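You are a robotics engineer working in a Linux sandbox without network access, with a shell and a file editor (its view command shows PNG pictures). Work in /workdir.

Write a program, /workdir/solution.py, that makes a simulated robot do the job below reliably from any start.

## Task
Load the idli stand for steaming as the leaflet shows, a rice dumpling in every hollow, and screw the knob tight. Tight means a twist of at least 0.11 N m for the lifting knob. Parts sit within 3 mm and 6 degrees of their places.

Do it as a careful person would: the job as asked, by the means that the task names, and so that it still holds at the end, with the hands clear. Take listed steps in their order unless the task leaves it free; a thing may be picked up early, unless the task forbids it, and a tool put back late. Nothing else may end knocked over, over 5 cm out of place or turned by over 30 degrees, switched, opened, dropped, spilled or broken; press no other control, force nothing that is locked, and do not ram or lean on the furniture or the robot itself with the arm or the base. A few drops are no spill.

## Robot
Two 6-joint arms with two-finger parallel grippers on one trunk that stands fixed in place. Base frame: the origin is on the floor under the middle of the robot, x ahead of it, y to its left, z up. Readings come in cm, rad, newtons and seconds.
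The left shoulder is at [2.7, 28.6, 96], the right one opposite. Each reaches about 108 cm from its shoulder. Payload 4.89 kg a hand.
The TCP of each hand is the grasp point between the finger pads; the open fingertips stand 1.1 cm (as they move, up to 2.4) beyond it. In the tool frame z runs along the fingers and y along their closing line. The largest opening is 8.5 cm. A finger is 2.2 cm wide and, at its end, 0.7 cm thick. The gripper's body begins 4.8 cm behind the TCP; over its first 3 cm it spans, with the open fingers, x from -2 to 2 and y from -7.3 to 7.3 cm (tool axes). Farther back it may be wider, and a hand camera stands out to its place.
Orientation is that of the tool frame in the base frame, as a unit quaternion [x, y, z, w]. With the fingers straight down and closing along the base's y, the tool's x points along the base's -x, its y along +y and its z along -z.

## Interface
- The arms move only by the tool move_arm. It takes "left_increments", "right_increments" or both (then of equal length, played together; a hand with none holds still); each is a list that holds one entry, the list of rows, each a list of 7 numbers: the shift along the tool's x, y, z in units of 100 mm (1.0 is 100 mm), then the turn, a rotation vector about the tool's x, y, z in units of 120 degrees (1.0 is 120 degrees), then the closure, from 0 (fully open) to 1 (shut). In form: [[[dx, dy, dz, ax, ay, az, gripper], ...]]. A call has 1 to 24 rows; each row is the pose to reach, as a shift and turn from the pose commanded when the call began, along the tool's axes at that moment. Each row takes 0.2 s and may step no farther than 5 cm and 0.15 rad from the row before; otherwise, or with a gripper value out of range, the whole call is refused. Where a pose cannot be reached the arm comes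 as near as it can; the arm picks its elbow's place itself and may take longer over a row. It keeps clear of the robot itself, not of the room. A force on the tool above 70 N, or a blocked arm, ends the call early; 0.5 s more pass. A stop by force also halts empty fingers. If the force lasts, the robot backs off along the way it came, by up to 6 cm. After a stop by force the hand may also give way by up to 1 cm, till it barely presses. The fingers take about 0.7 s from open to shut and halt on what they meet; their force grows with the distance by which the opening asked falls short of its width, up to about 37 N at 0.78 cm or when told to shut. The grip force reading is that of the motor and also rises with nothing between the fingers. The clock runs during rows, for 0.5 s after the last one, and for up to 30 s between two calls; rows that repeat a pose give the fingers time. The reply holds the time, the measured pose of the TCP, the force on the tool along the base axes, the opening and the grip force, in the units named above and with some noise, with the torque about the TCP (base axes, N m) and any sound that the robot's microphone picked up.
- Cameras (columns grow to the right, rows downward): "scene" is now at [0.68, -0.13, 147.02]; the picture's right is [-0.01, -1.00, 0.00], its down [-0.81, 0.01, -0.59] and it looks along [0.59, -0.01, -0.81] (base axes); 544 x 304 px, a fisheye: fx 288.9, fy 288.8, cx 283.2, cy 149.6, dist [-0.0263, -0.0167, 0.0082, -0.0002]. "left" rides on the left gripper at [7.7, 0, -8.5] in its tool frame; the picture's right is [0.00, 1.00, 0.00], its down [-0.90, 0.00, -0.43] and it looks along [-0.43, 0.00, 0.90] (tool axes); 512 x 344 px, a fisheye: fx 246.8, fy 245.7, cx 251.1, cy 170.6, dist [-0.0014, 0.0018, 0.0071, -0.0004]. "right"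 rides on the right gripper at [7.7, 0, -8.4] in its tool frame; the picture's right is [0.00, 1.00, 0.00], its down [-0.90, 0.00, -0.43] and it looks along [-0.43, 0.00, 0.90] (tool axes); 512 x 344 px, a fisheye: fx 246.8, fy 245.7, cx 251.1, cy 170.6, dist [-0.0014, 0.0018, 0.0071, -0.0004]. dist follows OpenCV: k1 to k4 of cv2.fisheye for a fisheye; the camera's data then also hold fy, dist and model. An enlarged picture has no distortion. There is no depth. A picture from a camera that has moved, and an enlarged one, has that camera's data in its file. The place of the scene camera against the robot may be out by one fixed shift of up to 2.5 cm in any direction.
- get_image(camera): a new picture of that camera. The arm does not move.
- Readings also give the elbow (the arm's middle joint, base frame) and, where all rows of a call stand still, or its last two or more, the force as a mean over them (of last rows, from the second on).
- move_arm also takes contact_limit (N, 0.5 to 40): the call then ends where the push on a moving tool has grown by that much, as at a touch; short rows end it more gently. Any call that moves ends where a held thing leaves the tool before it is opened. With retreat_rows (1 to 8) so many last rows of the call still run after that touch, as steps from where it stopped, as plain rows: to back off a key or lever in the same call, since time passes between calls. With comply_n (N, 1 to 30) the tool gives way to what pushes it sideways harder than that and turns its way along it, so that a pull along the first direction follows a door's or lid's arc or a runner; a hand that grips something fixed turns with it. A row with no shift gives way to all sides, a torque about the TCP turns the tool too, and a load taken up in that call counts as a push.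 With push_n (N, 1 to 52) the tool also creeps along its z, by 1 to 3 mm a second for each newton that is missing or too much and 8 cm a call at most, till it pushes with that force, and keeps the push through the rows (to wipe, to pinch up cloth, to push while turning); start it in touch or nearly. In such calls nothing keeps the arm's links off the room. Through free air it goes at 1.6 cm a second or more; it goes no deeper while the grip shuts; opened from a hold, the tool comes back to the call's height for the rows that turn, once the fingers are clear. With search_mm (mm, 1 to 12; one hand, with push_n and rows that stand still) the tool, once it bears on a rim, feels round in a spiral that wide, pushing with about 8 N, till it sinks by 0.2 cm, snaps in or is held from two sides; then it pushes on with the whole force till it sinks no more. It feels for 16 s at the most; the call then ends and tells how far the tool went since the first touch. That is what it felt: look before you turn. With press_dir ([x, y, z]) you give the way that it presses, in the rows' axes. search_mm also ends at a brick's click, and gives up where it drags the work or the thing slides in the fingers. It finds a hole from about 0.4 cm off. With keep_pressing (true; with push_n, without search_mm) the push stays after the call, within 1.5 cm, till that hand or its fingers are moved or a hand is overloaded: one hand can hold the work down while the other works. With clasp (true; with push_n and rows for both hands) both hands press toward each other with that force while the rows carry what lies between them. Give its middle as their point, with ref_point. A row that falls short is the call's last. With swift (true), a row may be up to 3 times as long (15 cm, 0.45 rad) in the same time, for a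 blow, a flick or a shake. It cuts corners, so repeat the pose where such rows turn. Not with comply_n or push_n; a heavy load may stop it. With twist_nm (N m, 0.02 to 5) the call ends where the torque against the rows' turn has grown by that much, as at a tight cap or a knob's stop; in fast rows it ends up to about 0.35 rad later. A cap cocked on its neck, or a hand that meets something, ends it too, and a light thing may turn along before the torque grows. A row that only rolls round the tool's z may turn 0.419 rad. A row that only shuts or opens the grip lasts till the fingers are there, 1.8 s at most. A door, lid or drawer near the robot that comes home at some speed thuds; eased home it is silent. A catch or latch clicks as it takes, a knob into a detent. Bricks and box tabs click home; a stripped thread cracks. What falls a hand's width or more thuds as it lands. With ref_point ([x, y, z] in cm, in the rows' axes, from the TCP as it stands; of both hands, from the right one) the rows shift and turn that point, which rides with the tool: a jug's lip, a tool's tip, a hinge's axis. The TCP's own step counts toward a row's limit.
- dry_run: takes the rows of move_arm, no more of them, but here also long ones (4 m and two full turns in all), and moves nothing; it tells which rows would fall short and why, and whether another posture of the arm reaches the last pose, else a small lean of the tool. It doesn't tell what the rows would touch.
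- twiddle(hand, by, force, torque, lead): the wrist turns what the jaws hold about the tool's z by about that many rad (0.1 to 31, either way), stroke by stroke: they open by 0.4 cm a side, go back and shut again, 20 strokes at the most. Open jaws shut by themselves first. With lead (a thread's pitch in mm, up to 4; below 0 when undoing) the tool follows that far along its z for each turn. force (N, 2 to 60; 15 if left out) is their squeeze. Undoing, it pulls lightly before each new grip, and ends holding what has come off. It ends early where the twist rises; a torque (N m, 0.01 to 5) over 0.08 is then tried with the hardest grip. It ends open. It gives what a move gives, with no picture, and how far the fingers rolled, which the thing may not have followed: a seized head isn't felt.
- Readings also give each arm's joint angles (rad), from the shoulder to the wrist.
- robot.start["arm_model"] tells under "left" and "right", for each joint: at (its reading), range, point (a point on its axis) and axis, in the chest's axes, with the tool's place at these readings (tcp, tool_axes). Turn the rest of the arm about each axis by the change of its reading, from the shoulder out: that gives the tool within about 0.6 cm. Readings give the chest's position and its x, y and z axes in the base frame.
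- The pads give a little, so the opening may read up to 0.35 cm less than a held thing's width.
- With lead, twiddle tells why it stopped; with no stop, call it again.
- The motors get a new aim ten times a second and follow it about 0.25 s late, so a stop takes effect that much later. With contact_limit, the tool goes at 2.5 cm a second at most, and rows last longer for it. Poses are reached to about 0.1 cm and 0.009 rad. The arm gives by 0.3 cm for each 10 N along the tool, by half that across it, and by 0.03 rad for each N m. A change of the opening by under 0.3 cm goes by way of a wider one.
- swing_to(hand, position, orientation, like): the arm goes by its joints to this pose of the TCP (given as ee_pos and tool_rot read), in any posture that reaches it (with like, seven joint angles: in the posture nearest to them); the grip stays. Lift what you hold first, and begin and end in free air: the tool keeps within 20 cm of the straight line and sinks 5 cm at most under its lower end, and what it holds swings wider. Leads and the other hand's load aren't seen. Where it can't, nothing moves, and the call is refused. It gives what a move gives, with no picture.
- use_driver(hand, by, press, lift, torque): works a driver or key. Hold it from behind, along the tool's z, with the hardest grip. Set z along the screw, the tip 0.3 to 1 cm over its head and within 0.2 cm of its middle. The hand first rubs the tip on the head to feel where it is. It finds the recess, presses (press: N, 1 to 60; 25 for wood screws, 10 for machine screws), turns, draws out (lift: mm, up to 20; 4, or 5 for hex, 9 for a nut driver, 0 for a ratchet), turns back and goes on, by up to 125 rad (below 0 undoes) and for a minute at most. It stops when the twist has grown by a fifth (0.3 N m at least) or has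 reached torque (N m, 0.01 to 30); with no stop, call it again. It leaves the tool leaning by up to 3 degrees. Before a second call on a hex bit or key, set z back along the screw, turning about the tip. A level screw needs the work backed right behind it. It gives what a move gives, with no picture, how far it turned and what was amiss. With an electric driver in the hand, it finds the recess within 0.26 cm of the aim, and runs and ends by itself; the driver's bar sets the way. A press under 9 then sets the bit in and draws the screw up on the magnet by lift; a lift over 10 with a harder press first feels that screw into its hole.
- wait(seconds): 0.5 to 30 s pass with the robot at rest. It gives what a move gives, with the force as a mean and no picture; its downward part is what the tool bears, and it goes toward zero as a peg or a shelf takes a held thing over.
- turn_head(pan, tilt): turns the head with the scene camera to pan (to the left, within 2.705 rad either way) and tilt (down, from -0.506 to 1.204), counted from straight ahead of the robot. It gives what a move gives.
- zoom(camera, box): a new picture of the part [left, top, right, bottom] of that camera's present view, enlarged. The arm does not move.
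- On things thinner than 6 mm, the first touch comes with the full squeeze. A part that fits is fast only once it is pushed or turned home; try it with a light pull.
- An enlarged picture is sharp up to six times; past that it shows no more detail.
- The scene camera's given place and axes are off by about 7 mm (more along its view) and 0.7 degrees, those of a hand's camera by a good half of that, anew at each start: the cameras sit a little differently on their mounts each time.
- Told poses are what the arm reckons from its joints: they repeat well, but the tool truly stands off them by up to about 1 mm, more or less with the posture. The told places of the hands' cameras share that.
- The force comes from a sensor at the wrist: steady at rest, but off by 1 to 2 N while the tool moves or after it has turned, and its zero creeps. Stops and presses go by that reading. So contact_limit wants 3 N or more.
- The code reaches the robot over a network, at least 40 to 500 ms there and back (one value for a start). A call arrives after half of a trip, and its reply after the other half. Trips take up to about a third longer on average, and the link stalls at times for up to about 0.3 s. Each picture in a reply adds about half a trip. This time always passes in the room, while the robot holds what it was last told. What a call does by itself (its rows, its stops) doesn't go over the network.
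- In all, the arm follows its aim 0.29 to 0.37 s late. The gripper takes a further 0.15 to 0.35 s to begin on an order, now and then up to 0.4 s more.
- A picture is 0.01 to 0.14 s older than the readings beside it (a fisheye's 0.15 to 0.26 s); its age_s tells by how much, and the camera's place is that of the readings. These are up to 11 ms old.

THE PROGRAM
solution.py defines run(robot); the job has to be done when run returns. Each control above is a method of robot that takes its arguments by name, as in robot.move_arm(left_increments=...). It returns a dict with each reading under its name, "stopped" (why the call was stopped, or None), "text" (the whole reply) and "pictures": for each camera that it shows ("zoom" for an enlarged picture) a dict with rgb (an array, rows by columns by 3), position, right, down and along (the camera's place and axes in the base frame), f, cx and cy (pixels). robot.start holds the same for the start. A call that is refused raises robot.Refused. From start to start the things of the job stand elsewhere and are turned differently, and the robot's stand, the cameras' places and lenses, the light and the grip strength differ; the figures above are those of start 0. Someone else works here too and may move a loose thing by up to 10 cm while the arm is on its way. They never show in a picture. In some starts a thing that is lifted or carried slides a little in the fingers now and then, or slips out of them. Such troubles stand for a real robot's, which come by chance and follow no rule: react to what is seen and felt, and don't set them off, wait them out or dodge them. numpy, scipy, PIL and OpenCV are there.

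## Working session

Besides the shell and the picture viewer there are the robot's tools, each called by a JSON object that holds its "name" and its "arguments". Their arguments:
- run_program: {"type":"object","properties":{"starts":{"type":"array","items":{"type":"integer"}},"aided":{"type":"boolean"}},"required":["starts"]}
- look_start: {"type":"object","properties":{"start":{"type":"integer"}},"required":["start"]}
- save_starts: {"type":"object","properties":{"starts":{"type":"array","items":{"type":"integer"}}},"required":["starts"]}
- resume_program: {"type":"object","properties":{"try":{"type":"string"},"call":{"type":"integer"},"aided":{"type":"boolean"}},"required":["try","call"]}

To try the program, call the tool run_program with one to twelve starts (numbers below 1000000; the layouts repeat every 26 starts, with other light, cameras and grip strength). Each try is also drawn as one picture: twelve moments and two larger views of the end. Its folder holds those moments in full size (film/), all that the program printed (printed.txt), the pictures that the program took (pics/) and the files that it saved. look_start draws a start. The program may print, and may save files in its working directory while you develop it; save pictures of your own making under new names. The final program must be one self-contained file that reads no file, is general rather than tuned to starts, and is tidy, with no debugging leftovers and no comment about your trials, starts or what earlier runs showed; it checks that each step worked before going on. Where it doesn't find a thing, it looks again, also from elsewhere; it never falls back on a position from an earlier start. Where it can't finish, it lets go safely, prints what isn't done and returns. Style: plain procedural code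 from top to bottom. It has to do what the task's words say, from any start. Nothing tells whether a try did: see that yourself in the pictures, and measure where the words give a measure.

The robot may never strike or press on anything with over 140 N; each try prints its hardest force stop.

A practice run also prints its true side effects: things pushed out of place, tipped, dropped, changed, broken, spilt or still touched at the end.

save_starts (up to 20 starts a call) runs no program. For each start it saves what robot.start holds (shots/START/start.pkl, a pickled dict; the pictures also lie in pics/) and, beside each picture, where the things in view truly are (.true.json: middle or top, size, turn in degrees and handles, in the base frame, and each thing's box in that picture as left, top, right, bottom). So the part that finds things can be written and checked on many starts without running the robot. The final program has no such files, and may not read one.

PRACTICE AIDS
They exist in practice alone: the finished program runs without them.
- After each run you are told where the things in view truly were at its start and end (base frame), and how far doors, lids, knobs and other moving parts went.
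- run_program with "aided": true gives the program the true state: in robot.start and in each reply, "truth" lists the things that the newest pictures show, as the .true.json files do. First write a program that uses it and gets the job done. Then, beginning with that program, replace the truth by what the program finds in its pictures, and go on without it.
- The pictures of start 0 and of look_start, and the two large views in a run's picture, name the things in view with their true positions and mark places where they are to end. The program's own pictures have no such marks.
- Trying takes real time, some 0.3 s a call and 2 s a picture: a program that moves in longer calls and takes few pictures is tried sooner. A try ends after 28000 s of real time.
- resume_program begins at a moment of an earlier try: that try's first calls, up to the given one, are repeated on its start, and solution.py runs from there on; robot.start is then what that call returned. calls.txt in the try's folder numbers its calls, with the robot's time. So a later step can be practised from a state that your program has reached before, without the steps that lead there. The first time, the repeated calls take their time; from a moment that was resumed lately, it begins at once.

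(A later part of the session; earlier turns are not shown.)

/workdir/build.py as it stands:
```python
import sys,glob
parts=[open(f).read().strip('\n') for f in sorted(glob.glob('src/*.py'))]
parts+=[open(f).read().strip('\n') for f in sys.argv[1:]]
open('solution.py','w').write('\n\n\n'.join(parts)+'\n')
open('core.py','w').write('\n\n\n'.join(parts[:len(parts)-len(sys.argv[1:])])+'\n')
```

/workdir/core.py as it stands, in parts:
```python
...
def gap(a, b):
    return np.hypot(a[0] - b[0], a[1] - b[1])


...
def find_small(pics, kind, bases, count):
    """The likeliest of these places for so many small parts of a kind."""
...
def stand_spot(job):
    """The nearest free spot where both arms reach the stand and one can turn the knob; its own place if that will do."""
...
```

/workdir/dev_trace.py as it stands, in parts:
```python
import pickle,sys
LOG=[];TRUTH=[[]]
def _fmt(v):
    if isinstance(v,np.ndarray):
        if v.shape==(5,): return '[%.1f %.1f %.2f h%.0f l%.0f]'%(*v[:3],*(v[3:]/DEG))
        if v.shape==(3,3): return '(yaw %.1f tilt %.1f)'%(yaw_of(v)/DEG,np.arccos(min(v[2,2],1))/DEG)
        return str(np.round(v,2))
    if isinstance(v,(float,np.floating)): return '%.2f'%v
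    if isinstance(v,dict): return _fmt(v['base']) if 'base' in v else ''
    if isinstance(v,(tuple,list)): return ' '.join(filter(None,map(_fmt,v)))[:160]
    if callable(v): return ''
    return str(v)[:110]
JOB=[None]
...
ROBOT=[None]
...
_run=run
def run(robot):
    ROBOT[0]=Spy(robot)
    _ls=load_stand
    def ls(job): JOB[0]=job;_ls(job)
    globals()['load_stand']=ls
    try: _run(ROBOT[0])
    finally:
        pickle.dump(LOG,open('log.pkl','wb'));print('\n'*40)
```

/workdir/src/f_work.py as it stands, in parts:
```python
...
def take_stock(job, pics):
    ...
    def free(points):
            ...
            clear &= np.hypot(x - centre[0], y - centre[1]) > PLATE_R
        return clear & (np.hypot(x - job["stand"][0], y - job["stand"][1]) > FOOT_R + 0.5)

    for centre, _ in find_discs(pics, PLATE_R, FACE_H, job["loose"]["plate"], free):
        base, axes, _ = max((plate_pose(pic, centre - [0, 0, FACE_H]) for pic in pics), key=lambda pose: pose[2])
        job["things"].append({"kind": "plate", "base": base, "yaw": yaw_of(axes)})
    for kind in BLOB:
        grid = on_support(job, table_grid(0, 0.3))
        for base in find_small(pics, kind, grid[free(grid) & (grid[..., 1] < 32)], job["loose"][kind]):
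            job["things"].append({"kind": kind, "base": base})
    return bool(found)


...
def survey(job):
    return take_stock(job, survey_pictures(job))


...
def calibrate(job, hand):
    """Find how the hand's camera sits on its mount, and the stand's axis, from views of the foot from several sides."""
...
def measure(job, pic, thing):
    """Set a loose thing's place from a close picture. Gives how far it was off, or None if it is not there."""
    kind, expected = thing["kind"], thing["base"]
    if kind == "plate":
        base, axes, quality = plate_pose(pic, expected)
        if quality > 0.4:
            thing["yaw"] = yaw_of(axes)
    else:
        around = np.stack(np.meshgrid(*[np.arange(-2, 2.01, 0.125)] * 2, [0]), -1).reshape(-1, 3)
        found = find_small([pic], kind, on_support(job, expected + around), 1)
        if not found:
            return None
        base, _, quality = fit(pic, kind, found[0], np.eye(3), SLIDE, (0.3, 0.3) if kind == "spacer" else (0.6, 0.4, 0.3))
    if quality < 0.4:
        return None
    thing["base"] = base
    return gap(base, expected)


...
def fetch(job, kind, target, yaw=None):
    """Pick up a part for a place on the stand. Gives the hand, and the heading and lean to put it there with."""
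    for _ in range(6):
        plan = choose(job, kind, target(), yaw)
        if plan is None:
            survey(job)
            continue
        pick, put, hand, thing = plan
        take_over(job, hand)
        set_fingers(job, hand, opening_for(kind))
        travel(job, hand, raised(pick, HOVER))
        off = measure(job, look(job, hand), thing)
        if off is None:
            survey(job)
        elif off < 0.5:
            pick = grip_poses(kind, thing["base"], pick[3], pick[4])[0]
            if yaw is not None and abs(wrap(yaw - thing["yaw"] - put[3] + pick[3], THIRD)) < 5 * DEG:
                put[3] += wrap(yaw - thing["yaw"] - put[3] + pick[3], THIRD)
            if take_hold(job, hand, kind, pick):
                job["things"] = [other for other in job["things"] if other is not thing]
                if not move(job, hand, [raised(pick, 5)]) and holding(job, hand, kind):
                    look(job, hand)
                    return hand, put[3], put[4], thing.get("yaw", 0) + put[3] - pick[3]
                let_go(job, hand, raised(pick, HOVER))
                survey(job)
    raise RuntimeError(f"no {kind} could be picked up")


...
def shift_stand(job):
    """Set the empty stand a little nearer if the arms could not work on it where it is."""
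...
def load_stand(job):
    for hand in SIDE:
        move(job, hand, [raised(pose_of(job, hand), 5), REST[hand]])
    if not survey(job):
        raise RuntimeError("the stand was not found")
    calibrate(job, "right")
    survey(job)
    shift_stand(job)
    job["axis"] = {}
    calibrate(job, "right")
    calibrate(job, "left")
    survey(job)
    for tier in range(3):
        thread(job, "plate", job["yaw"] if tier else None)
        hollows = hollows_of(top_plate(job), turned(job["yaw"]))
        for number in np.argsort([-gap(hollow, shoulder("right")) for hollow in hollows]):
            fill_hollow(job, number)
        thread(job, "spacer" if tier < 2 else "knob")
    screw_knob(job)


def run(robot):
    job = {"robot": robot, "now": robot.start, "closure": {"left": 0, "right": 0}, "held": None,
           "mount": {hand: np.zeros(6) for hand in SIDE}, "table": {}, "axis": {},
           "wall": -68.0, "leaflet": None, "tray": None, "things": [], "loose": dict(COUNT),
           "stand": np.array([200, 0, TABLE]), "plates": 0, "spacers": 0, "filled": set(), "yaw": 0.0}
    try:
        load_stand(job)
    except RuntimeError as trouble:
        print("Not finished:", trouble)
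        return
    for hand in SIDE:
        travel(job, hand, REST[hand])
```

{"name": "run_program", "arguments": {"starts": [0,1,2,3], "aided": true}}

```text
start 0: the program ran to its end; ended at 654 s after 361 calls; force stops 0; side effects: none; picture: runs/016_start0/film.png
truly, at the start (base frame, cm): stand foot middle [78.2, -12.8, 81.5], turned 0.0 degrees; idli plate middle [76.3, 6.4, 75.4], turned -96.0 degrees; rice dumpling middle [68.5, -7.2, 75.7], turned -178.0 degrees; rice dumpling middle [87.9, -57.2, 75.7], turned -89.0 degrees; rice dumpling middle [91.3, -43.6, 75.7], turned -179.0 degrees; brass spacer middle [90.1, -15.9, 74.9], turned -62.0 degrees; idli plate middle [76.8, 31.4, 75.4], turned 23.0 degrees; rice dumpling middle [96.3, -23.0, 75.7], turned 149.0 degrees; rice dumpling middle [82.4, -46.0, 76.1], turned 20.0 degrees; rice dumpling middle [66.4, -49.2, 75.7], turned 100.0 degrees; brass spacer middle [82.8, -26.2, 74.9], turned 144.0 degrees; idli plate middle [95.5, 1.0, 75.4], turned -87.0 degrees; rice dumpling middle [71.6, -41.6, 76.1], turned -178.0 degrees; rice dumpling middle [104.9, -47.5, 75.7], turned 132.0 degrees; rice dumpling middle [77.5, -57.3, 75.7], turned -102.0 degrees; lifting knob middle [101.5, -32.6, 75.7], turned -138.0 degrees
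truly, at the end (base frame, cm): stand foot middle [78.2, -12.8, 81.5], turned 0.0 degrees; idli plate middle [78.2, -12.8, 77.0], turned -98.0 degrees; rice dumpling middle [73.9, -12.8, 87.0], turned -60.0 degrees; idli plate middle [78.2, -12.9, 86.4], turned 27.0 degrees; rice dumpling middle [80.0, -17.1, 77.6], turned -171.0 degrees; rice dumpling middle [80.5, -16.8, 82.3], turned 89.0 degrees; rice dumpling middle [73.9, -12.9, 82.3], turned 131.0 degrees; idli plate middle [78.2, -12.9, 81.7], turned -93.0 degrees; rice dumpling middle [73.8, -12.3, 77.6], turned -167.0 degrees; rice dumpling middle [80.9, -9.2, 87.0], turned 160.0 degrees; rice dumpling middle [80.3, -17.0, 87.0], turned -95.0 degrees; lifting knob middle [101.5, -32.6, 75.7], turned -138.0 degrees
-71 w 3.36
      held dumpling: ahead -0.11 side -0.06 up 0.03 tilt 1 yaw -71 w 3.36
 558.4 #295 check_stand q0.42  -> [ 78.48 -12.82  84.95] (yaw 57.9 tilt 0.9)
      true: [ 78.2 -12.8] | du r4.3 z87.0 y180 t3 | pl r0.1 z86.4 y-63 t0 | du r4.5 z87.0 y53 t0 | du r4.7 z87.0 y-63 t0
 566.7 #300 check_stand q0.50  -> [ 78.52 -12.79  84.94] (yaw 58.0 tilt 0.9)
 566.7 #300 choose knob [ 78.29 -12.67  88.5 ] None -> [60.0 -53.6 77.76 h-26 l15] [78.0 -12.7 92.26 h12 l15] right [ 60.3 -53.7  74. ]
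      true: [ 78.2 -12.8] | du r4.3 z87.0 y180 t3 | pl r0.1 z86.4 y-63 t0 | du r4.5 z87.0 y53 t0 | du r4.7 z87.0 y-63 t0
 573.0 #303 measure q0.23 [ 60.3 -53.7  74. ] -> None
 581.9 #311 take_stock  -> True
 581.9 #311 choose knob [ 78.29 -12.67  88.5 ] None -> [60.0 -53.3 77.76 h-26 l15] [78.0 -12.7 92.26 h12 l15] right [ 60.3 -53.4  74. ]
      true: [ 78.2 -12.8] | du r4.3 z87.0 y180 t3 | pl r0.1 z86.4 y-63 t0 | du r4.5 z87.0 y53 t0 | du r4.7 z87.0 y-63 t0
 589.5 #314 measure q0.27 [ 60.3 -53.4  74. ] -> None
 596.4 #321 take_stock  -> True
 596.4 #321 choose knob [ 78.29 -12.67  88.5 ] None -> [60.0 -53.6 77.76 h-26 l15] [78.0 -12.7 92.26 h12 l15] right [ 60.3 -53.7  74. ]
      true: [ 78.2 -12.8] | du r4.3 z87.0 y180 t3 | pl r0.1 z86.4 y-63 t0 | du r4.5 z87.0 y53 t0 | du r4.7 z87.0 y-63 t0
 603.9 #324 measure q0.22 [ 60.3 -53.7  74. ] -> None
 610.6 #331 take_stock  -> True
 610.6 #331 choose knob [ 78.29 -12.67  88.5 ] None -> [60.0 -53.6 77.76 h-26 l15] [78.0 -12.7 92.26 h12 l15] right [ 60.3 -53.7  74. ]
      true: [ 78.2 -12.8] | du r4.3 z87.0 y180 t3 | pl r0.1 z86.4 y-63 t0 | du r4.5 z87.0 y53 t0 | du r4.7 z87.0 y-63 t0
 618.1 #334 measure q0.24 [ 60.3 -53.7  74. ] -> None
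 625.0 #341 take_stock  -> True
 625.0 #341 choose knob [ 78.29 -12.67  88.5 ] None -> [60.0 -53.6 77.76 h-26 l15] [78.0 -12.7 92.26 h12 l15] right [ 60.3 -53.7  74. ]
      true: [ 78.2 -12.8] | du r4.3 z87.0 y180 t3 | pl r0.1 z86.4 y-63 t0 | du r4.5 z87.0 y53 t0 | du r4.7 z87.0 y-63 t0
 632.5 #344 measure q0.23 [ 60.3 -53.7  74. ] -> None
 639.2 #351 take_stock  -> True
 639.2 #351 choose knob [ 78.29 -12.67  88.5 ] None -> [60.0 -53.3 77.76 h-26 l15] [78.0 -12.7 92.26 h12 l15] right [ 60.3 -53.4  74. ]
      true: [ 78.2 -12.8] | du r4.3 z87.0 y180 t3 | pl r0.1 z86.4 y-63 t0 | du r4.5 z87.0 y53 t0 | du r4.7 z87.0 y-63 t0
 646.6 #354 measure q0.18 [ 60.3 -53.4  74. ] -> None
 653.5 #361 take_stock  -> True
Not finished: no knob could be picked up

start 1: the program ran to its end; ended at 614 s after 302 calls; force stops 0; side effects: none; picture: runs/016_start1/film.png
truly, at the start (base frame, cm): stand foot middle [90.1, -11.4, 81.5], turned -90.0 degrees; idli plate middle [70.1, -0.1, 75.4], turned -91.0 degrees; rice dumpling middle [63.4, -31.2, 75.7], turned 147.0 degrees; rice dumpling middle [95.8, -53.6, 75.7], turned 122.0 degrees; rice dumpling middle [73.2, -22.1, 75.7], turned 103.0 degrees; brass spacer middle [106.5, -47.0, 74.9], turned 129.0 degrees; idli plate middle [70.9, 18.3, 75.4], turned 88.0 degrees; rice dumpling middle [88.7, -44.7, 75.7], turned -94.0 degrees; rice dumpling middle [73.2, -29.4, 75.7], turned -102.0 degrees; rice dumpling middle [89.4, -30.0, 75.7], turned -151.0 degrees; brass spacer middle [61.5, -59.4, 74.9], turned 158.0 degrees; idli plate middle [88.8, 13.6, 75.4], turned -87.0 degrees; rice dumpling middle [82.4, -62.6, 75.7], turned 72.0 degrees; rice dumpling middle [86.6, -22.4, 75.7], turned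 42.0 degrees; rice dumpling middle [94.3, -23.9, 75.7], turned -103.0 degrees; lifting knob middle [75.7, -63.2, 75.7], turned 41.0 degrees
truly, at the end (base frame, cm): stand foot middle [91.0, -2.2, 81.5], turned -95.0 degrees; idli plate middle [91.0, -2.2, 81.7], turned -88.0 degrees; rice dumpling middle [86.5, -2.4, 82.3], turned 165.0 degrees; rice dumpling middle [93.0, -5.9, 87.0], turned -172.0 degrees; rice dumpling middle [86.4, -2.2, 77.6], turned 117.0 degrees; idli plate middle [91.0, -2.2, 86.4], turned 27.0 degrees; rice dumpling middle [93.2, 1.6, 87.0], turned -79.0 degrees; rice dumpling middle [93.3, -5.8, 82.3], turned -49.0 degrees; idli plate middle [91.0, -2.2, 77.0], turned -89.0 degrees; rice dumpling middle [86.7, -1.9, 87.0], turned 116.0 degrees; rice dumpling middle [93.3, -6.1, 77.6], turned -54.0 degrees; lifting knob middle [91.0, -2.2, 90.3], turned 85.0 degrees
 dumpling [86.56 -1.89 85.83] None -> [82.3 -62.2 76.98 h-25 l22] [86.1 -2.0 88.81 h18 l22] right [ 82.8 -62.4  74. ]
      true: [91.  -2.2] | du r4.2 z87.0 y-61 t1 | pl r0.0 z86.4 y-63 t0 | du r4.4 z87.0 y59 t2
 535.1 #260 measure q0.92 [ 82.38 -62.55  74.  ] -> 0.45
 542.8 #263 take_hold right dumpling [81.9 -62.3 76.98 h-25 l22] -> True
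      held dumpling: ahead 0.05 side -0.06 up -0.02 tilt 0 yaw 96 w 3.53
      held dumpling: ahead 0.05 side -0.02 up 0.04 tilt 0 yaw 96 w 3.53
 549.6 #267 check_stand q0.39  -> [91.08 -2.16 85.03] (yaw 56.5 tilt 1.5)
      true: [91.  -2.2] | du r4.2 z87.0 y-61 t1 | pl r0.0 z86.4 y-63 t0 | du r4.4 z87.0 y59 t2 | du r4.3 z87.0 y176 t0
 558.1 #272 check_stand q0.43  -> [91.13 -2.11 85.08] (yaw 57.1 tilt 0.3)
 558.1 #272 choose knob [91.03 -2.09 88.5 ] None -> [75.9 -63.2 77.76 h-27 l15] [90.7 -2.2 92.26 h17 l15] right [ 76.2 -63.3  74. ]
      true: [91.  -2.2] | du r4.2 z87.0 y-61 t1 | pl r0.0 z86.4 y-63 t0 | du r4.4 z87.0 y59 t2 | du r4.3 z87.0 y176 t0
 565.9 #275 measure q0.57 [ 75.68 -63.17  74.  ] -> 0.53
 565.9 #275 choose knob [91.03 -2.09 88.5 ] None -> [75.4 -63.0 77.76 h-28 l15] [90.7 -2.2 92.26 h17 l15] right [ 75.68 -63.17  74.  ]
      true: [91.  -2.2] | du r4.2 z87.0 y-61 t1 | pl r0.0 z86.4 y-63 t0 | du r4.4 z87.0 y59 t2 | du r4.3 z87.0 y176 t0
 569.6 #278 measure q0.40 [ 75.68 -63.17  74.  ] -> None
 579.4 #286 take_stock  -> False
 579.4 #286 choose knob [91.03 -2.09 88.5 ] None -> [75.9 -63.2 77.76 h-27 l15] [90.7 -2.2 92.26 h17 l15] right [ 76.2 -63.3  74. ]
      true: [91.  -2.2] | du r4.2 z87.0 y-61 t1 | pl r0.0 z86.4 y-63 t0 | du r4.4 z87.0 y59 t2 | du r4.3 z87.0 y176 t0
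 587.2 #289 measure q0.61 [ 75.72 -63.19  74.  ] -> 0.49
 594.4 #292 take_hold right knob [75.4 -63.0 77.76 h-27 l15] -> True
      held knob: ahead 0.02 side -0.08 up -0.01 tilt 0 yaw 68 w 3.38
      held knob: ahead 0.05 side 0.03 up -0.01 tilt 0 yaw 67 w 3.38
 601.5 #296 check_stand q0.48  -> [91.14 -2.11 85.02] (yaw 57.2 tilt 0.5)
 603.7 #297 send right -> stopped in row 5 (right hand): the force on the tool changed by as much as was asked; the commanded pose now l
 603.7 #297 lower right [90.7 -2.2 92.26 h17 l15] -> 0.00
      true: [91.  -2.2] | du r4.2 z87.0 y-61 t1 | pl r0.0 z86.4 y-63 t0 | du r4.4 z87.0 y59 t2 | du r4.3 z87.0 y176 t0 | kn r0.0 z90.3 y0 t0
 607.1 #300 check_stand q0.45  -> [91.21 -2.08 85.  ] (yaw 57.0 tilt 2.8)
Not finished: there is no clear way for the left hand

start 2: the program ran to its end; ended at 807 s after 339 calls; force stops 0; side effects: none; picture: runs/016_start2/film.png
truly, at the start (base frame, cm): stand foot middle [77.1, -8.1, 81.5], turned -32.0 degrees; idli plate middle [70.1, 11.8, 75.4], turned -92.0 degrees; rice dumpling middle [86.3, 5.9, 75.7], turned 123.0 degrees; rice dumpling middle [88.6, -21.2, 75.7], turned 98.0 degrees; rice dumpling middle [61.9, -42.6, 75.7], turned 173.0 degrees; brass spacer middle [90.6, -11.7, 74.9], turned 59.0 degrees; idli plate middle [69.8, 37.5, 75.4], turned 31.0 degrees; rice dumpling middle [74.2, -20.6, 75.7], turned -41.0 degrees; rice dumpling middle [81.5, -51.4, 75.7], turned -5.0 degrees; rice dumpling middle [65.3, -53.8, 75.7], turned -75.0 degrees; brass spacer middle [63.7, -8.8, 74.9], turned 88.0 degrees; idli plate middle [104.6, 23.1, 75.4], turned -145.0 degrees; rice dumpling middle [103.9, -39.6, 75.7], turned -119.0 degrees; rice dumpling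 middle [91.8, -52.0, 75.7], turned -40.0 degrees; rice dumpling middle [62.9, -26.0, 75.7], turned 125.0 degrees; lifting knob middle [93.2, -32.2, 75.7], turned -117.0 degrees
truly, at the end (base frame, cm): stand foot middle [77.1, -8.2, 81.5], turned -34.0 degrees; idli plate middle [77.0, -8.2, 77.0], turned -105.0 degrees; rice dumpling middle [78.1, -12.4, 77.6], turned 140.0 degrees; rice dumpling middle [72.7, -7.0, 77.6], turned 110.0 degrees; rice dumpling middle [78.2, -12.4, 82.3], turned -132.0 degrees; idli plate middle [77.1, -8.2, 86.4], turned 17.0 degrees; rice dumpling middle [80.1, -4.9, 87.0], turned 40.0 degrees; rice dumpling middle [78.4, -12.4, 87.0], turned -12.0 degrees; idli plate middle [77.0, -8.3, 81.7], turned 138.0 degrees; rice dumpling middle [72.7, -7.4, 82.3], turned -95.0 degrees; rice dumpling middle [72.8, -7.1, 87.0], turned -10.0 degrees; rice dumpling middle [79.9, -5.0, 82.3], turned 152.0 degrees; lifting knob middle [77.1, -8.2, 89.5], turned 177.0 degrees
r4.3 z87.0 y-71 t0
 565.4 #299 measure q0.94 [ 91.65 -51.96  74.  ] -> 1.74
 565.4 #299 choose dumpling [72.56 -7.19 85.83] None -> [91.1 -51.8 76.98 h-16 l22] [72.1 -7.3 88.81 h17 l22] right [ 91.65 -51.96  74.  ]
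      true: [77.1 -8.1] | pl r0.1 z86.4 y-71 t0 | du r4.5 z87.0 y49 t0 | du r4.3 z87.0 y-71 t0
 569.1 #302 measure q0.96 [ 91.68 -51.96  74.  ] -> 0.04
 575.9 #305 take_hold right dumpling [91.2 -51.8 76.98 h-16 l22] -> True
      held dumpling: ahead 0.13 side -0.03 up 0.02 tilt 1 yaw -24 w 3.53
      held dumpling: ahead 0.09 side -0.06 up -0.01 tilt 1 yaw -24 w 3.53
 582.1 #309 check_stand q0.40  -> [77.04 -8.04 84.98] (yaw 48.2 tilt 1.3)
      true: [77.1 -8.1] | pl r0.1 z86.4 y-71 t0 | du r4.5 z87.0 y49 t0 | du r4.3 z87.0 y-71 t0 | du r4.4 z87.0 y168 t0
 590.3 #314 check_stand q0.45  -> [77.05 -7.99 85.05] (yaw 48.5 tilt 0.3)
 590.3 #314 choose knob [76.95 -8.06 88.5 ] None -> [93.6 -31.8 77.76 h-2 l15] [76.6 -8.1 92.26 h16 l15] right [ 93.9 -31.8  74. ]
      true: [77.1 -8.1] | pl r0.1 z86.4 y-71 t0 | du r4.5 z87.0 y49 t0 | du r4.3 z87.0 y-71 t0 | du r4.4 z87.0 y168 t0
 596.0 #317 measure q0.65 [ 93.1  -32.15  74.  ] -> 0.87
 596.0 #317 choose knob [76.95 -8.06 88.5 ] None -> [92.8 -32.1 77.76 h-2 l15] [76.6 -8.1 92.26 h16 l15] right [ 93.1  -32.15  74.  ]
      true: [77.1 -8.1] | pl r0.1 z86.4 y-71 t0 | du r4.5 z87.0 y49 t0 | du r4.3 z87.0 y-71 t0 | du r4.4 z87.0 y168 t0
 599.6 #320 measure q0.58 [ 93.09 -32.13  74.  ] -> 0.03
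 606.7 #323 take_hold right knob [92.8 -32.1 77.76 h-2 l15] -> True
      held knob: ahead 0.18 side -0.06 up 0.04 tilt 0 yaw -113 w 3.41
      held knob: ahead 0.16 side -0.06 up 0.01 tilt 0 yaw -113 w 3.41
 612.0 #327 check_stand q0.45  -> [77.02 -8.   85.04] (yaw 48.6 tilt 1.5)
 614.1 #328 send right -> stopped in row 4 (right hand): the force on the tool changed by as much as was asked; the commanded pose now l
 614.1 #328 lower right [76.6 -8.1 92.26 h16 l15] -> 0.14
      true: [77.1 -8.1] | pl r0.1 z86.4 y-71 t0 | du r4.5 z87.0 y49 t0 | du r4.3 z87.0 y-71 t0 | du r4.4 z87.0 y168 t0 | kn r0.0 z90.3 y0 t0
 617.4 #331 check_stand q0.45  -> [77.03 -8.   85.05] (yaw 48.6 tilt 0.9)
   twiddle None 13.998 [77.03, -8.15, 92.03] [1.33, -0.18, -0.17] [-1.1, -9.6, 2.5]
   twiddle None 13.998 [77.01, -8.15, 91.92] [-0.23, 0.1, 0.01] [0.5, 1.6, -0.6]
   twiddle the twist at the wrist rose to the torque asked for 10.978 [77.05, -8.18, 91.69] [0.37, -0.04, -0.07] [-0.2, -2.6, 1.4]

start 3: the program ran to its end; ended at 708 s after 287 calls; force stops 0; side effects: none; picture: runs/016_start3/film.png
truly, at the start (base frame, cm): stand foot middle [78.3, -16.4, 81.5], turned -88.0 degrees; idli plate middle [70.8, 1.6, 75.4], turned -86.0 degrees; rice dumpling middle [66.2, -21.3, 75.7], turned -92.0 degrees; rice dumpling middle [72.0, -62.2, 75.7], turned 75.0 degrees; rice dumpling middle [81.5, -43.5, 76.1], turned -103.0 degrees; brass spacer middle [78.3, -60.7, 74.9], turned 31.0 degrees; idli plate middle [79.6, 23.8, 75.4], turned 50.0 degrees; rice dumpling middle [96.5, -47.4, 75.7], turned 179.0 degrees; rice dumpling middle [64.8, -62.5, 75.7], turned -29.0 degrees; rice dumpling middle [99.8, -57.4, 75.7], turned 27.0 degrees; brass spacer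 middle [87.9, -56.7, 74.9], turned 17.0 degrees; idli plate middle [89.3, 2.6, 75.4], turned -88.0 degrees; rice dumpling middle [94.9, -19.6, 75.7], turned -174.0 degrees; rice dumpling middle [75.9, -33.0, 75.7], turned -128.0 degrees; rice dumpling middle [64.4, -27.5, 75.7], turned 105.0 degrees; lifting knob middle [89.4, -29.2, 75.7], turned -135.0 degrees
truly, at the end (base frame, cm): stand foot middle [78.3, -16.3, 81.5], turned -101.0 degrees; idli plate middle [78.3, -16.3, 77.0], turned -109.0 degrees; rice dumpling middle [81.7, -13.4, 77.6], turned -174.0 degrees; rice dumpling middle [81.6, -13.5, 87.0], turned 105.0 degrees; rice dumpling middle [78.9, -20.6, 82.3], turned -60.0 degrees; idli plate middle [78.3, -16.3, 86.4], turned 11.0 degrees; rice dumpling middle [74.1, -14.7, 82.3], turned -174.0 degrees; rice dumpling middle [74.1, -14.8, 87.0], turned -3.0 degrees; rice dumpling middle [79.0, -20.6, 87.0], turned 8.0 degrees; idli plate middle [78.2, -16.4, 81.7], turned -110.0 degrees; rice dumpling middle [74.0, -14.8, 77.6], turned 177.0 degrees; rice dumpling middle [78.9, -20.7, 77.6], turned -91.0 degrees; lifting knob middle [78.3, -16.3, 89.5], turned -157.0 degrees
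 -> [ 78.26 -16.29  85.13] (yaw 53.3 tilt 0.7)
 471.1 #247 choose dumpling [ 73.85 -15.83  85.83] None -> [64.4 -62.4 76.98 h-32 l22] [73.3 -15.9 88.81 h10 l22] right [ 64.8 -62.7  74. ]
      true: [ 78.3 -16.4] | du r4.4 z87.0 y52 t0 | pl r0.1 z86.4 y-67 t0 | du r4.4 z87.0 y-65 t0
 476.6 #250 measure q0.95 [ 64.75 -62.47  74.  ] -> 0.24
 483.5 #253 take_hold right dumpling [64.3 -62.2 76.98 h-32 l22] -> True
      held dumpling: ahead -0.01 side -0.02 up -0.02 tilt 1 yaw 2 w 3.40
      held dumpling: ahead 0.10 side -0.06 up -0.03 tilt 0 yaw 1 w 3.40
 489.4 #257 check_stand q0.43  -> [ 78.33 -16.44  85.04] (yaw 52.5 tilt 1.6)
      true: [ 78.3 -16.4] | du r4.4 z87.0 y52 t0 | pl r0.1 z86.4 y-67 t0 | du r4.4 z87.0 y172 t0 | du r4.4 z87.0 y-65 t0
 497.2 #262 check_stand q0.50  -> [ 78.42 -16.4   85.04] (yaw 52.6 tilt 1.0)
 497.2 #262 choose knob [ 78.29 -16.36  88.5 ] None -> [89.7 -29.1 77.76 h-0 l15] [78.0 -16.4 92.26 h9 l15] right [ 90.  -29.1  74. ]
      true: [ 78.3 -16.4] | du r4.4 z87.0 y52 t0 | pl r0.1 z86.4 y-67 t0 | du r4.4 z87.0 y172 t0 | du r4.4 z87.0 y-65 t0
 502.2 #265 measure q0.64 [ 89.37 -29.17  74.  ] -> 0.63
 502.2 #265 choose knob [ 78.29 -16.36  88.5 ] None -> [89.1 -29.2 77.76 h-0 l15] [78.0 -16.4 92.26 h9 l15] right [ 89.37 -29.17  74.  ]
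      true: [ 78.3 -16.4] | du r4.4 z87.0 y52 t0 | pl r0.1 z86.4 y-67 t0 | du r4.4 z87.0 y172 t0 | du r4.4 z87.0 y-65 t0
 505.5 #268 measure q0.67 [ 89.36 -29.17  74.  ] -> 0.01
 512.0 #271 take_hold right knob [89.1 -29.2 77.76 h-0 l15] -> True
      held knob: ahead 0.05 side -0.04 up -0.02 tilt 1 yaw -133 w 3.40
      held knob: ahead 0.04 side 0.02 up 0.01 tilt 0 yaw -134 w 3.40
 516.9 #275 check_stand q0.50  -> [ 78.37 -16.32  85.06] (yaw 52.8 tilt 1.3)
 519.1 #276 send right -> stopped in row 5 (right hand): the force on the tool changed by as much as was asked; the commanded pose now l
 519.1 #276 lower right [78.0 -16.4 92.26 h9 l15] -> 0.04
      true: [ 78.3 -16.4] | du r4.4 z87.0 y52 t0 | pl r0.1 z86.4 y-67 t0 | du r4.4 z87.0 y172 t0 | du r4.4 z87.0 y-65 t0 | kn r0.0 z90.3 y0 t0
 522.2 #279 check_stand q0.50  -> [ 78.39 -16.38  85.07] (yaw 52.7 tilt 1.1)
   twiddle None 13.998 [78.37, -16.42, 92.05] [-0.19, -0.22, 0.11] [-1.8, 1.6, -3.6]
   twiddle None 13.998 [78.3, -16.31, 91.86] [0.04, 0.11, -0.01] [0.9, -0.3, -0.2]
   twiddle the twist at the wrist rose to the torque asked for 10.105 [78.32, -16.32, 91.66] [0.01, 0.04, -0.02] [0.5, -0.2, 0.3]
```

```bash
cd /workdir && for s in 0 1 2 3; do echo == $s; grep -v '^$' runs/016_start$s/printed.txt | grep -E 'stand_is_at|fit_mount|send|lower|None$|False$|SOUND|held (plate|spacer)|take_stock' | grep -v 'choose' | sed 's/stopped in row/row/; s/the force on the tool changed by as much as was asked.*/contact/' | cut -c1-130 | head -60; done
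```

```text
== 0
   6.2 #7 stand_is_at [ 78.2  -12.4   74.85] -> None
   6.2 #7 take_stock  -> True
  25.9 #15 fit_mount [ 78.2 -12.4  74. ] -> [ 0.53  0.12 -0.94  0.   -0.    0.  ] [ 78.27 -12.69  74.  ] 0.76
  29.4 #21 take_stock  -> True
  52.5 #35 take_stock  -> True
  58.9 #37 fit_mount [ 78.27 -12.69  74.  ] -> [ 0.17 -0.43 -0.57 -0.01  0.   -0.02] [ 78.29 -12.67  74.  ] 0.81
  80.1 #46 fit_mount [ 78.29 -12.67  74.  ] -> [-0.21  0.4  -0.29  0.   -0.01  0.02] [ 78.21 -12.82  74.  ] 0.77
  84.2 #52 take_stock  -> True
      held plate: ahead 0.16 side 0.01 up -0.05 tilt 0 yaw -78 w 2.04
      held plate: ahead 0.14 side 0.03 up 0.02 tilt 1 yaw -78 w 2.04
 112.4 #63 send left -> row 18 (left hand): contact
 112.4 #63 lower left [77.7 -12.5 79.66 h-29 l36] -> 0.07
      held spacer: ahead -0.18 side -0.13 up -0.10 tilt 0 yaw -68 w 1.95
      held spacer: ahead -0.13 side -0.13 up -0.03 tilt 1 yaw -69 w 1.95
 252.1 #135 send right -> row 15 (right hand): contact
 252.1 #135 lower right [78.1 -12.7 81.24 h12 l27] -> 0.05
      held plate: ahead 0.14 side 0.03 up -0.01 tilt 0 yaw -68 w 1.95
      held plate: ahead 0.18 side 0.09 up 0.03 tilt 0 yaw -68 w 1.95
 284.8 #153 send left -> row 3 (left hand): contact
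 284.8 #153 lower left [77.6 -12.5 84.36 h-26 l36] -> 8.48
 299.1 #155 send left -> row 3 (left hand): contact
 299.1 #155 lower left [77.6 -12.5 84.36 h-26 l36] -> 0.00
      held spacer: ahead -0.22 side -0.05 up -0.05 tilt 0 yaw 134 w 2.07
      held spacer: ahead -0.17 side -0.10 up -0.05 tilt 0 yaw 134 w 2.07
 430.7 #224 send right -> row 10 (right hand): contact
 430.7 #224 lower right [78.1 -12.7 85.94 h12 l27] -> 0.03
      held plate: ahead 0.10 side 0.01 up -0.03 tilt 1 yaw 39 w 2.07
      held plate: ahead 0.15 side -0.01 up 0.03 tilt 1 yaw 39 w 2.07
 465.3 #242 send left -> row 8 (left hand): contact
 465.3 #242 lower left [77.6 -12.7 89.06 h-12 l36] -> -0.04
 573.0 #303 measure q0.23 [ 60.3 -53.7  74. ] -> None
 581.9 #311 take_stock  -> True
 589.5 #314 measure q0.27 [ 60.3 -53.4  74. ] -> None
 596.4 #321 take_stock  -> True
 603.9 #324 measure q0.22 [ 60.3 -53.7  74. ] -> None
 610.6 #331 take_stock  -> True
 618.1 #334 measure q0.24 [ 60.3 -53.7  74. ] -> None
 625.0 #341 take_stock  -> True
 632.5 #344 measure q0.23 [ 60.3 -53.7  74. ] -> None
 639.2 #351 take_stock  -> True
 646.6 #354 measure q0.18 [ 60.3 -53.4  74. ] -> None
 653.5 #361 take_stock  -> True
== 1
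   6.1 #7 stand_is_at [ 90.2  -10.8   74.85] -> None
   6.1 #7 take_stock  -> True
  26.4 #15 fit_mount [ 90.2 -10.8  74. ] -> [ 0.36 -0.1  -0.77 -0.    0.    0.  ] [ 90.07 -11.26  74.  ] 0.76
  30.6 #21 take_stock  -> True
  52.1 #29 send right -> row 4 (right hand): contact
  52.1 #29 lower right [86.2 -10.1 87.23 h11 l25] -> -0.03
  55.9 #31 stand_is_at [ 86.5 -10.   74. ] -> None
  59.4 #33 stand_is_at [91.   -2.   74.85] -> None
  76.6 #41 fit_mount [91. -2. 74.] -> [ 0.23 -0.19 -0.83 -0.01  0.01  0.01] [91.03 -2.09 74.  ] 0.68
  97.6 #50 fit_mount [91.03 -2.09 74.  ] -> [ 0.1  -0.37 -0.8   0.    0.   -0.  ] [90.98 -2.21 74.  ] 0.78
 105.0 #57 take_stock  -> True
      held plate: ahead -0.09 side 0.05 up -0.04 tilt 0 yaw -69 w 1.94
      held plate: ahead -0.11 side 0.04 up -0.08 tilt 0 yaw -69 w 1.94
 133.9 #68 send left -> row 18 (left hand): contact
 133.9 #68 lower left [90.4 -2.0 79.66 h-19 l36] -> 0.05
      held spacer: ahead -0.02 side -0.03 up -0.05 tilt 0 yaw 139 w 2.09
      held spacer: ahead -0.08 side -0.02 up -0.01 tilt 0 yaw 140 w 2.09
 268.7 #131 send right -> row 15 (right hand): contact
 268.7 #131 lower right [90.6 -2.2 81.21 h17 l32] -> 0.04
      held plate: ahead 0.12 side -0.03 up -0.02 tilt 1 yaw -68 w 1.94
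      held plate: ahead 0.13 side -0.04 up -0.02 tilt 0 yaw -69 w 1.94
 302.1 #146 send left -> row 13 (left hand): contact
 302.1 #146 lower left [90.4 -2.0 84.36 h-18 l36] -> 0.00
      held spacer: ahead -0.02 side 0.02 up -0.02 tilt 0 yaw 189 w 2.09
      held spacer: ahead -0.00 side -0.04 up -0.03 tilt 0 yaw -170 w 2.09
 422.0 #206 send right -> row 3 (right hand): contact
 422.0 #206 lower right [90.8 -2.2 85.94 h17 l27] -> 5.88
 430.5 #207 send right -> row 3 (right hand): it sank and bears again, or is held from two sides; the commanded pose is now t
 431.9 #208 send right -> row 3 (right hand): contact
 431.9 #208 lower right [90.8 -2.3 85.94 h17 l27] -> 0.01
      held plate: ahead -0.03 side 0.04 up 0.03 tilt 0 yaw 68 w 1.94
      held plate: ahead -0.10 side 0.04 up -0.07 tilt 0 yaw 68 w 1.94
 463.0 #223 send left -> row 8 (left hand): contact
 463.0 #223 lower left [90.5 -1.8 89.06 h-40 l36] -> 0.04
 569.6 #278 measure q0.40 [ 75.68 -63.17  74.  ] -> None
 579.4 #286 take_stock  -> False
 603.7 #297 send right -> row 5 (right hand): contact
 603.7 #297 lower right [90.7 -2.2 92.26 h17 l15] -> 0.00
== 2
   5.8 #7 stand_is_at [76.2  -8.   74.85] -> None
   5.8 #7 take_stock  -> True
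  25.6 #15 fit_mount [76.2 -8.  74. ] -> [-0.34 -0.07 -0.65  0.   -0.    0.  ] [76.94 -8.05 74.  ] 0.71
  29.4 #21 take_stock  -> True
  49.3 #29 fit_mount [76.94 -8.05 74.  ] -> [-0.39 -0.11 -0.56  0.   -0.    0.  ] [76.95 -8.06 74.  ] 0.70
  70.2 #38 fit_mount [76.95 -8.06 74.  ] -> [-0.54 -0.31 -0.37 -0.01  0.   -0.01] [77.13 -8.01 74.  ] 0.77
  74.1 #44 take_stock  -> True
      held plate: ahead 0.05 side 0.00 up -0.02 tilt 0 yaw -77 w 2.05
      held plate: ahead 0.02 side -0.05 up -0.05 tilt 0 yaw -78 w 2.05
 102.4 #55 send left -> row 18 (left hand): contact
 102.4 #55 lower left [76.6 -7.7 79.66 h-26 l36] -> 0.01
      held spacer: ahead 0.17 side 0.01 up 0.05 tilt 0 yaw 68 w 1.95
      held spacer: ahead 0.13 side -0.01 up 0.02 tilt 0 yaw 69 w 1.95
 238.6 #124 send right -> row 15 (right hand): contact
 238.6 #124 lower right [76.7 -8.1 81.24 h8 l27] -> -0.02
      held plate: ahead -0.01 side -0.06 up -0.02 tilt 1 yaw -159 w 1.95
      held plate: ahead 0.09 side -0.02 up -0.03 tilt 0 yaw 200 w 1.95
 274.2 #143 send left -> row 3 (left hand): contact
 274.2 #143 lower left [76.8 -7.5 84.36 h-62 l36] -> 8.60
 284.6 #145 send left -> row 3 (left hand): contact
 284.6 #145 lower left [76.8 -7.5 84.36 h-62 l36] -> 0.04
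 412.5 #215 take_hold right spacer [90.5 -11.7 76.85 h27 l22] -> False
 413.9 #217 measure q0.81 [ 90.5 -11.7  74. ] -> None
 424.2 #225 take_stock  -> True
      held spacer: ahead 0.18 side -0.05 up 0.05 tilt 0 yaw 158 w 1.95
      held spacer: ahead 0.14 side -0.06 up 0.01 tilt 0 yaw 158 w 1.95
 454.2 #240 send left -> row 3 (left hand): contact
 454.2 #240 lower left [76.5 -7.7 85.85 h-26 l38] -> 5.69
 461.7 #241 send left -> row 3 (left hand): it sank and bears again, or is held from two sides; the commanded pose is now th
 463.0 #242 send left -> row 3 (left hand): contact
 463.0 #242 lower left [76.4 -7.7 85.85 h-26 l38] -> 0.02
      held plate: ahead 0.03 side -0.04 up -0.07 tilt 1 yaw 33 w 2.05
      held plate: ahead 0.03 side -0.08 up -0.06 tilt 0 yaw 33 w 2.05
 489.8 #256 send left -> row 8 (left hand): contact
 489.8 #256 lower left [76.5 -7.8 89.06 h-15 l36] -> 0.03
 614.1 #328 send right -> row 4 (right hand): contact
 614.1 #328 lower right [76.6 -8.1 92.26 h16 l15] -> 0.14
== 3
   5.9 #7 stand_is_at [ 78.6  -16.4   74.85] -> None
   5.9 #7 take_stock  -> True
  24.4 #15 fit_mount [ 78.6 -16.4  74. ] -> [-0.09  0.29 -0.76 -0.    0.01 -0.  ] [ 78.32 -16.35  74.  ] 0.76
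  27.9 #21 take_stock  -> True
  46.3 #29 fit_mount [ 78.32 -16.35  74.  ] -> [ 0.03  0.29 -0.78 -0.    0.    0.  ] [ 78.29 -16.36  74.  ] 0.75
  65.8 #38 fit_mount [ 78.29 -16.36  74.  ] -> [-0.37 -0.19  0.52 -0.    0.    0.  ] [ 78.27 -16.48  74.  ] 0.82
  69.9 #44 take_stock  -> True
      held plate: ahead -0.09 side 0.08 up -0.07 tilt 0 yaw -66 w 1.96
      held plate: ahead -0.07 side 0.08 up -0.05 tilt 1 yaw -65 w 1.96
  97.3 #55 send left -> row 18 (left hand): contact
  97.3 #55 lower left [77.7 -16.2 79.66 h-31 l36] -> 0.04
      held spacer: ahead 0.11 side -0.04 up -0.05 tilt 0 yaw 35 w 2.07
      held spacer: ahead 0.12 side -0.04 up -0.03 tilt 1 yaw 35 w 2.07
 224.8 #119 send right -> row 15 (right hand): contact
 224.8 #119 lower right [78.1 -16.4 81.24 h9 l27] -> 0.04
      held plate: ahead -0.14 side 0.14 up -0.03 tilt 1 yaw -66 w 1.91
      held plate: ahead -0.14 side 0.15 up 0.05 tilt 1 yaw -67 w 1.91
 252.7 #134 send left -> row 3 (left hand): contact
 252.7 #134 lower left [77.7 -16.2 84.36 h-30 l36] -> 8.56
 263.6 #136 send left -> row 3 (left hand): contact
 263.6 #136 lower left [77.9 -16.3 84.36 h-30 l36] -> -0.02
      held spacer: ahead 0.08 side -0.05 up -0.13 tilt 1 yaw 56 w 2.05
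      held spacer: ahead 0.12 side 0.02 up -0.11 tilt 1 yaw 56 w 2.05
 377.8 #197 send right -> row 9 (right hand): contact
 377.8 #197 lower right [78.1 -16.4 85.94 h9 l27] -> 0.08
      held plate: ahead -0.12 side 0.10 up -0.04 tilt 0 yaw 54 w 2.05
      held plate: ahead -0.09 side 0.12 up -0.02 tilt 1 yaw 54 w 2.05
 407.6 #212 send left -> row 8 (left hand): contact
 407.6 #212 lower left [77.7 -16.1 89.06 h-32 l36] -> -0.01
 519.1 #276 send right -> row 5 (right hand): contact
 519.1 #276 lower right [78.0 -16.4 92.26 h9 l15] -> 0.04
```

```bash
cd /workdir
python3 - <<'E'
s=open('src/f_work.py').read()
s=s.replace('''    calibrate(job, "right")
    survey(job)
    shift_stand(job)
    job["axis"] = {}
    calibrate(job, "right")
    calibrate(job, "left")
    survey(job)
''','''    calibrate(job, "right")
    survey(job)
    for _ in range(3):
        if gap(stand_spot(job), job["stand"]) > 0:
            shift_stand(job)
            calibrate(job, "right")
    calibrate(job, "left")
    survey(job)
''')
s=s.replace('''        for base in find_small(pics, kind, grid[free(grid) & (grid[..., 1] < 32)], job["loose"][kind]):
''','''        grid = grid[free(grid) & (grid[..., 1] < 32)]
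        for place in job["empty"]:
            grid = grid[np.hypot(*(grid - place)[:, :2].T) > 2]
        for base in find_small(pics, kind, grid, job["loose"][kind]):
''')
s=s.replace('''    for _ in range(6):
        plan = choose''','''    for attempt in range(9):
        if attempt % 4 == 0:
            job["empty"] = []
        plan = choose''')
s=s.replace('''        if off is None:
            survey(job)
        elif''','''        if off is None:
            job["empty"].append(thing["base"])
            survey(job)
        elif''')
s=s.replace('"things": [], "loose"','"things": [], "empty": [], "loose"')
s=s.replace('''    if quality < 0.4:
        return None
    thing''','''    if quality < 0.33:
        return None
    thing''')
open('src/f_work.py','w').write(s)
s=open('dev_trace.py').read()
s=s.replace("import pickle,sys\n","""import pickle,sys,builtins,traceback
TR=open('trace.txt','w')
def print(*a):
    builtins.print(*a,file=TR);TR.flush()
    if a and str(a[0]).startswith('Not'): builtins.print(*a)
""")
s=s.replace("pickle.dump(LOG,open('log.pkl','wb'));print('\\n'*40)","pickle.dump(LOG,open('log.pkl','wb'))")
s=s.replace("return str(v)[:110]","return str(v).replace('the force on the tool changed by as much as was asked; the commanded pose now l','contact|').split('|')[0][:130]")
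s=s.replace("    try: _run(ROBOT[0])\n","    try: _run(ROBOT[0])\n    except Exception: builtins.print(traceback.format_exc()[-600:]);print(traceback.format_exc())\n")
open('dev_trace.py','w').write(s)
E
python3 build.py dev_trace.py; grep -E 'check_stand|true' runs/016_start0/printed.txt | sed -n 1,34p | cut -c1-120
```

```text
 104.9 #62 check_stand q0.37  -> [ 78.16 -12.68  74.  ] (yaw 0.0 tilt 0.0)
      true: [ 78.2 -12.8] | pl r0.0 z77.0 y-188 t0
 116.5 #66 check_stand q0.49  -> [ 78.11 -12.71  75.57] (yaw 51.3 tilt 1.1)
      true: [ 78.2 -12.8] | pl r0.0 z77.0 y-188 t0
      true: [ 78.2 -12.8] | pl r0.0 z77.0 y-188 t0
 145.2 #80 check_stand q0.58  -> [ 78.16 -12.82  75.54] (yaw 53.2 tilt 0.6)
      true: [ 78.2 -12.8] | pl r0.0 z77.0 y-188 t1 | du r4.4 z77.5 y54 t1
 157.9 #85 check_stand q0.60  -> [ 78.18 -12.88  75.55] (yaw 53.3 tilt 0.3)
      true: [ 78.2 -12.8] | pl r0.0 z77.0 y-188 t1 | du r4.4 z77.5 y54 t1
      true: [ 78.2 -12.8] | pl r0.0 z77.0 y-188 t1 | du r4.4 z77.5 y54 t1
 179.5 #98 check_stand q0.53  -> [ 78.27 -12.74  75.53] (yaw 54.1 tilt 3.2)
      true: [ 78.2 -12.8] | pl r0.0 z77.0 y-188 t0 | du r4.4 z77.6 y53 t0 | du r4.7 z77.6 y-67 t0
 192.2 #103 check_stand q0.50  -> [ 78.3  -12.78  75.53] (yaw 54.2 tilt 2.8)
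      true: [ 78.2 -12.8] | pl r0.0 z77.0 y-188 t0 | du r4.4 z77.6 y53 t0 | du r4.7 z77.6 y-67 t0
      true: [ 78.2 -12.8] | pl r0.0 z77.0 y-188 t0 | du r4.4 z77.6 y53 t0 | du r4.7 z77.6 y-67 t0
 213.1 #116 check_stand q0.55  -> [ 78.37 -12.81  75.54] (yaw 53.1 tilt 1.3)
      true: [ 78.2 -12.8] | pl r0.0 z77.0 y-188 t0 | du r4.4 z77.6 y53 t0 | du r4.7 z77.6 y-67 t0 | du r4.4 z77.6 y173 t
 225.5 #121 check_stand q0.49  -> [ 78.4  -12.8   75.53] (yaw 53.2 tilt 1.8)
      true: [ 78.2 -12.8] | pl r0.0 z77.0 y-188 t0 | du r4.4 z77.6 y53 t0 | du r4.7 z77.6 y-67 t0 | du r4.4 z77.6 y173 t
      true: [ 78.2 -12.8] | pl r0.0 z77.0 y-188 t0 | du r4.4 z77.6 y53 t0 | du r4.7 z77.6 y-67 t0 | du r4.4 z77.6 y173 t
 245.9 #134 check_stand q0.51  -> [ 78.36 -12.91  75.53] (yaw 53.2 tilt 2.3)
      true: [ 78.2 -12.8] | pl r0.0 z77.0 y-188 t0 | du r4.4 z77.6 y53 t0 | sp r0.0 z79.3 y0 t0 | du r4.7 z77.6 y-67 t0 
 256.0 #138 check_stand q0.53  -> [ 78.33 -12.91  75.56] (yaw 53.3 tilt 2.6)
      true: [ 78.2 -12.8] | pl r0.0 z77.0 y-188 t0 | du r4.4 z77.6 y53 t0 | sp r0.0 z79.3 y0 t0 | du r4.7 z77.6 y-67 t0 
      true: [ 78.2 -12.8] | pl r0.0 z77.0 y-188 t0 | du r4.4 z77.6 y53 t0 | sp r0.0 z79.3 y0 t0 | du r4.7 z77.6 y-67 t0 
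 282.8 #152 check_stand q0.29  -> [ 78.09 -12.67  75.61] (yaw 51.1 tilt 1.7)
      true: [ 78.2 -12.8] | pl r0.1 z81.7 y-184 t0
 302.8 #158 check_stand q0.51  -> [ 78.19 -12.79  80.26] (yaw 54.8 tilt 0.9)
      true: [ 78.2 -12.8] | pl r0.1 z81.7 y-184 t0
      true: [ 78.2 -12.8] | pl r0.1 z81.7 y-184 t0
      true: [ 78.2 -12.8] | pl r0.1 z81.7 y-184 t0
 337.7 #175 check_stand q0.61  -> [ 78.28 -12.97  80.24] (yaw 56.8 tilt 0.6)
      true: [ 78.2 -12.8] | du r4.2 z82.3 y56 t2 | pl r0.1 z81.7 y-183 t0
 348.2 #180 check_stand q0.64  -> [ 78.23 -13.06  80.24] (yaw 58.4 tilt 0.5)
```

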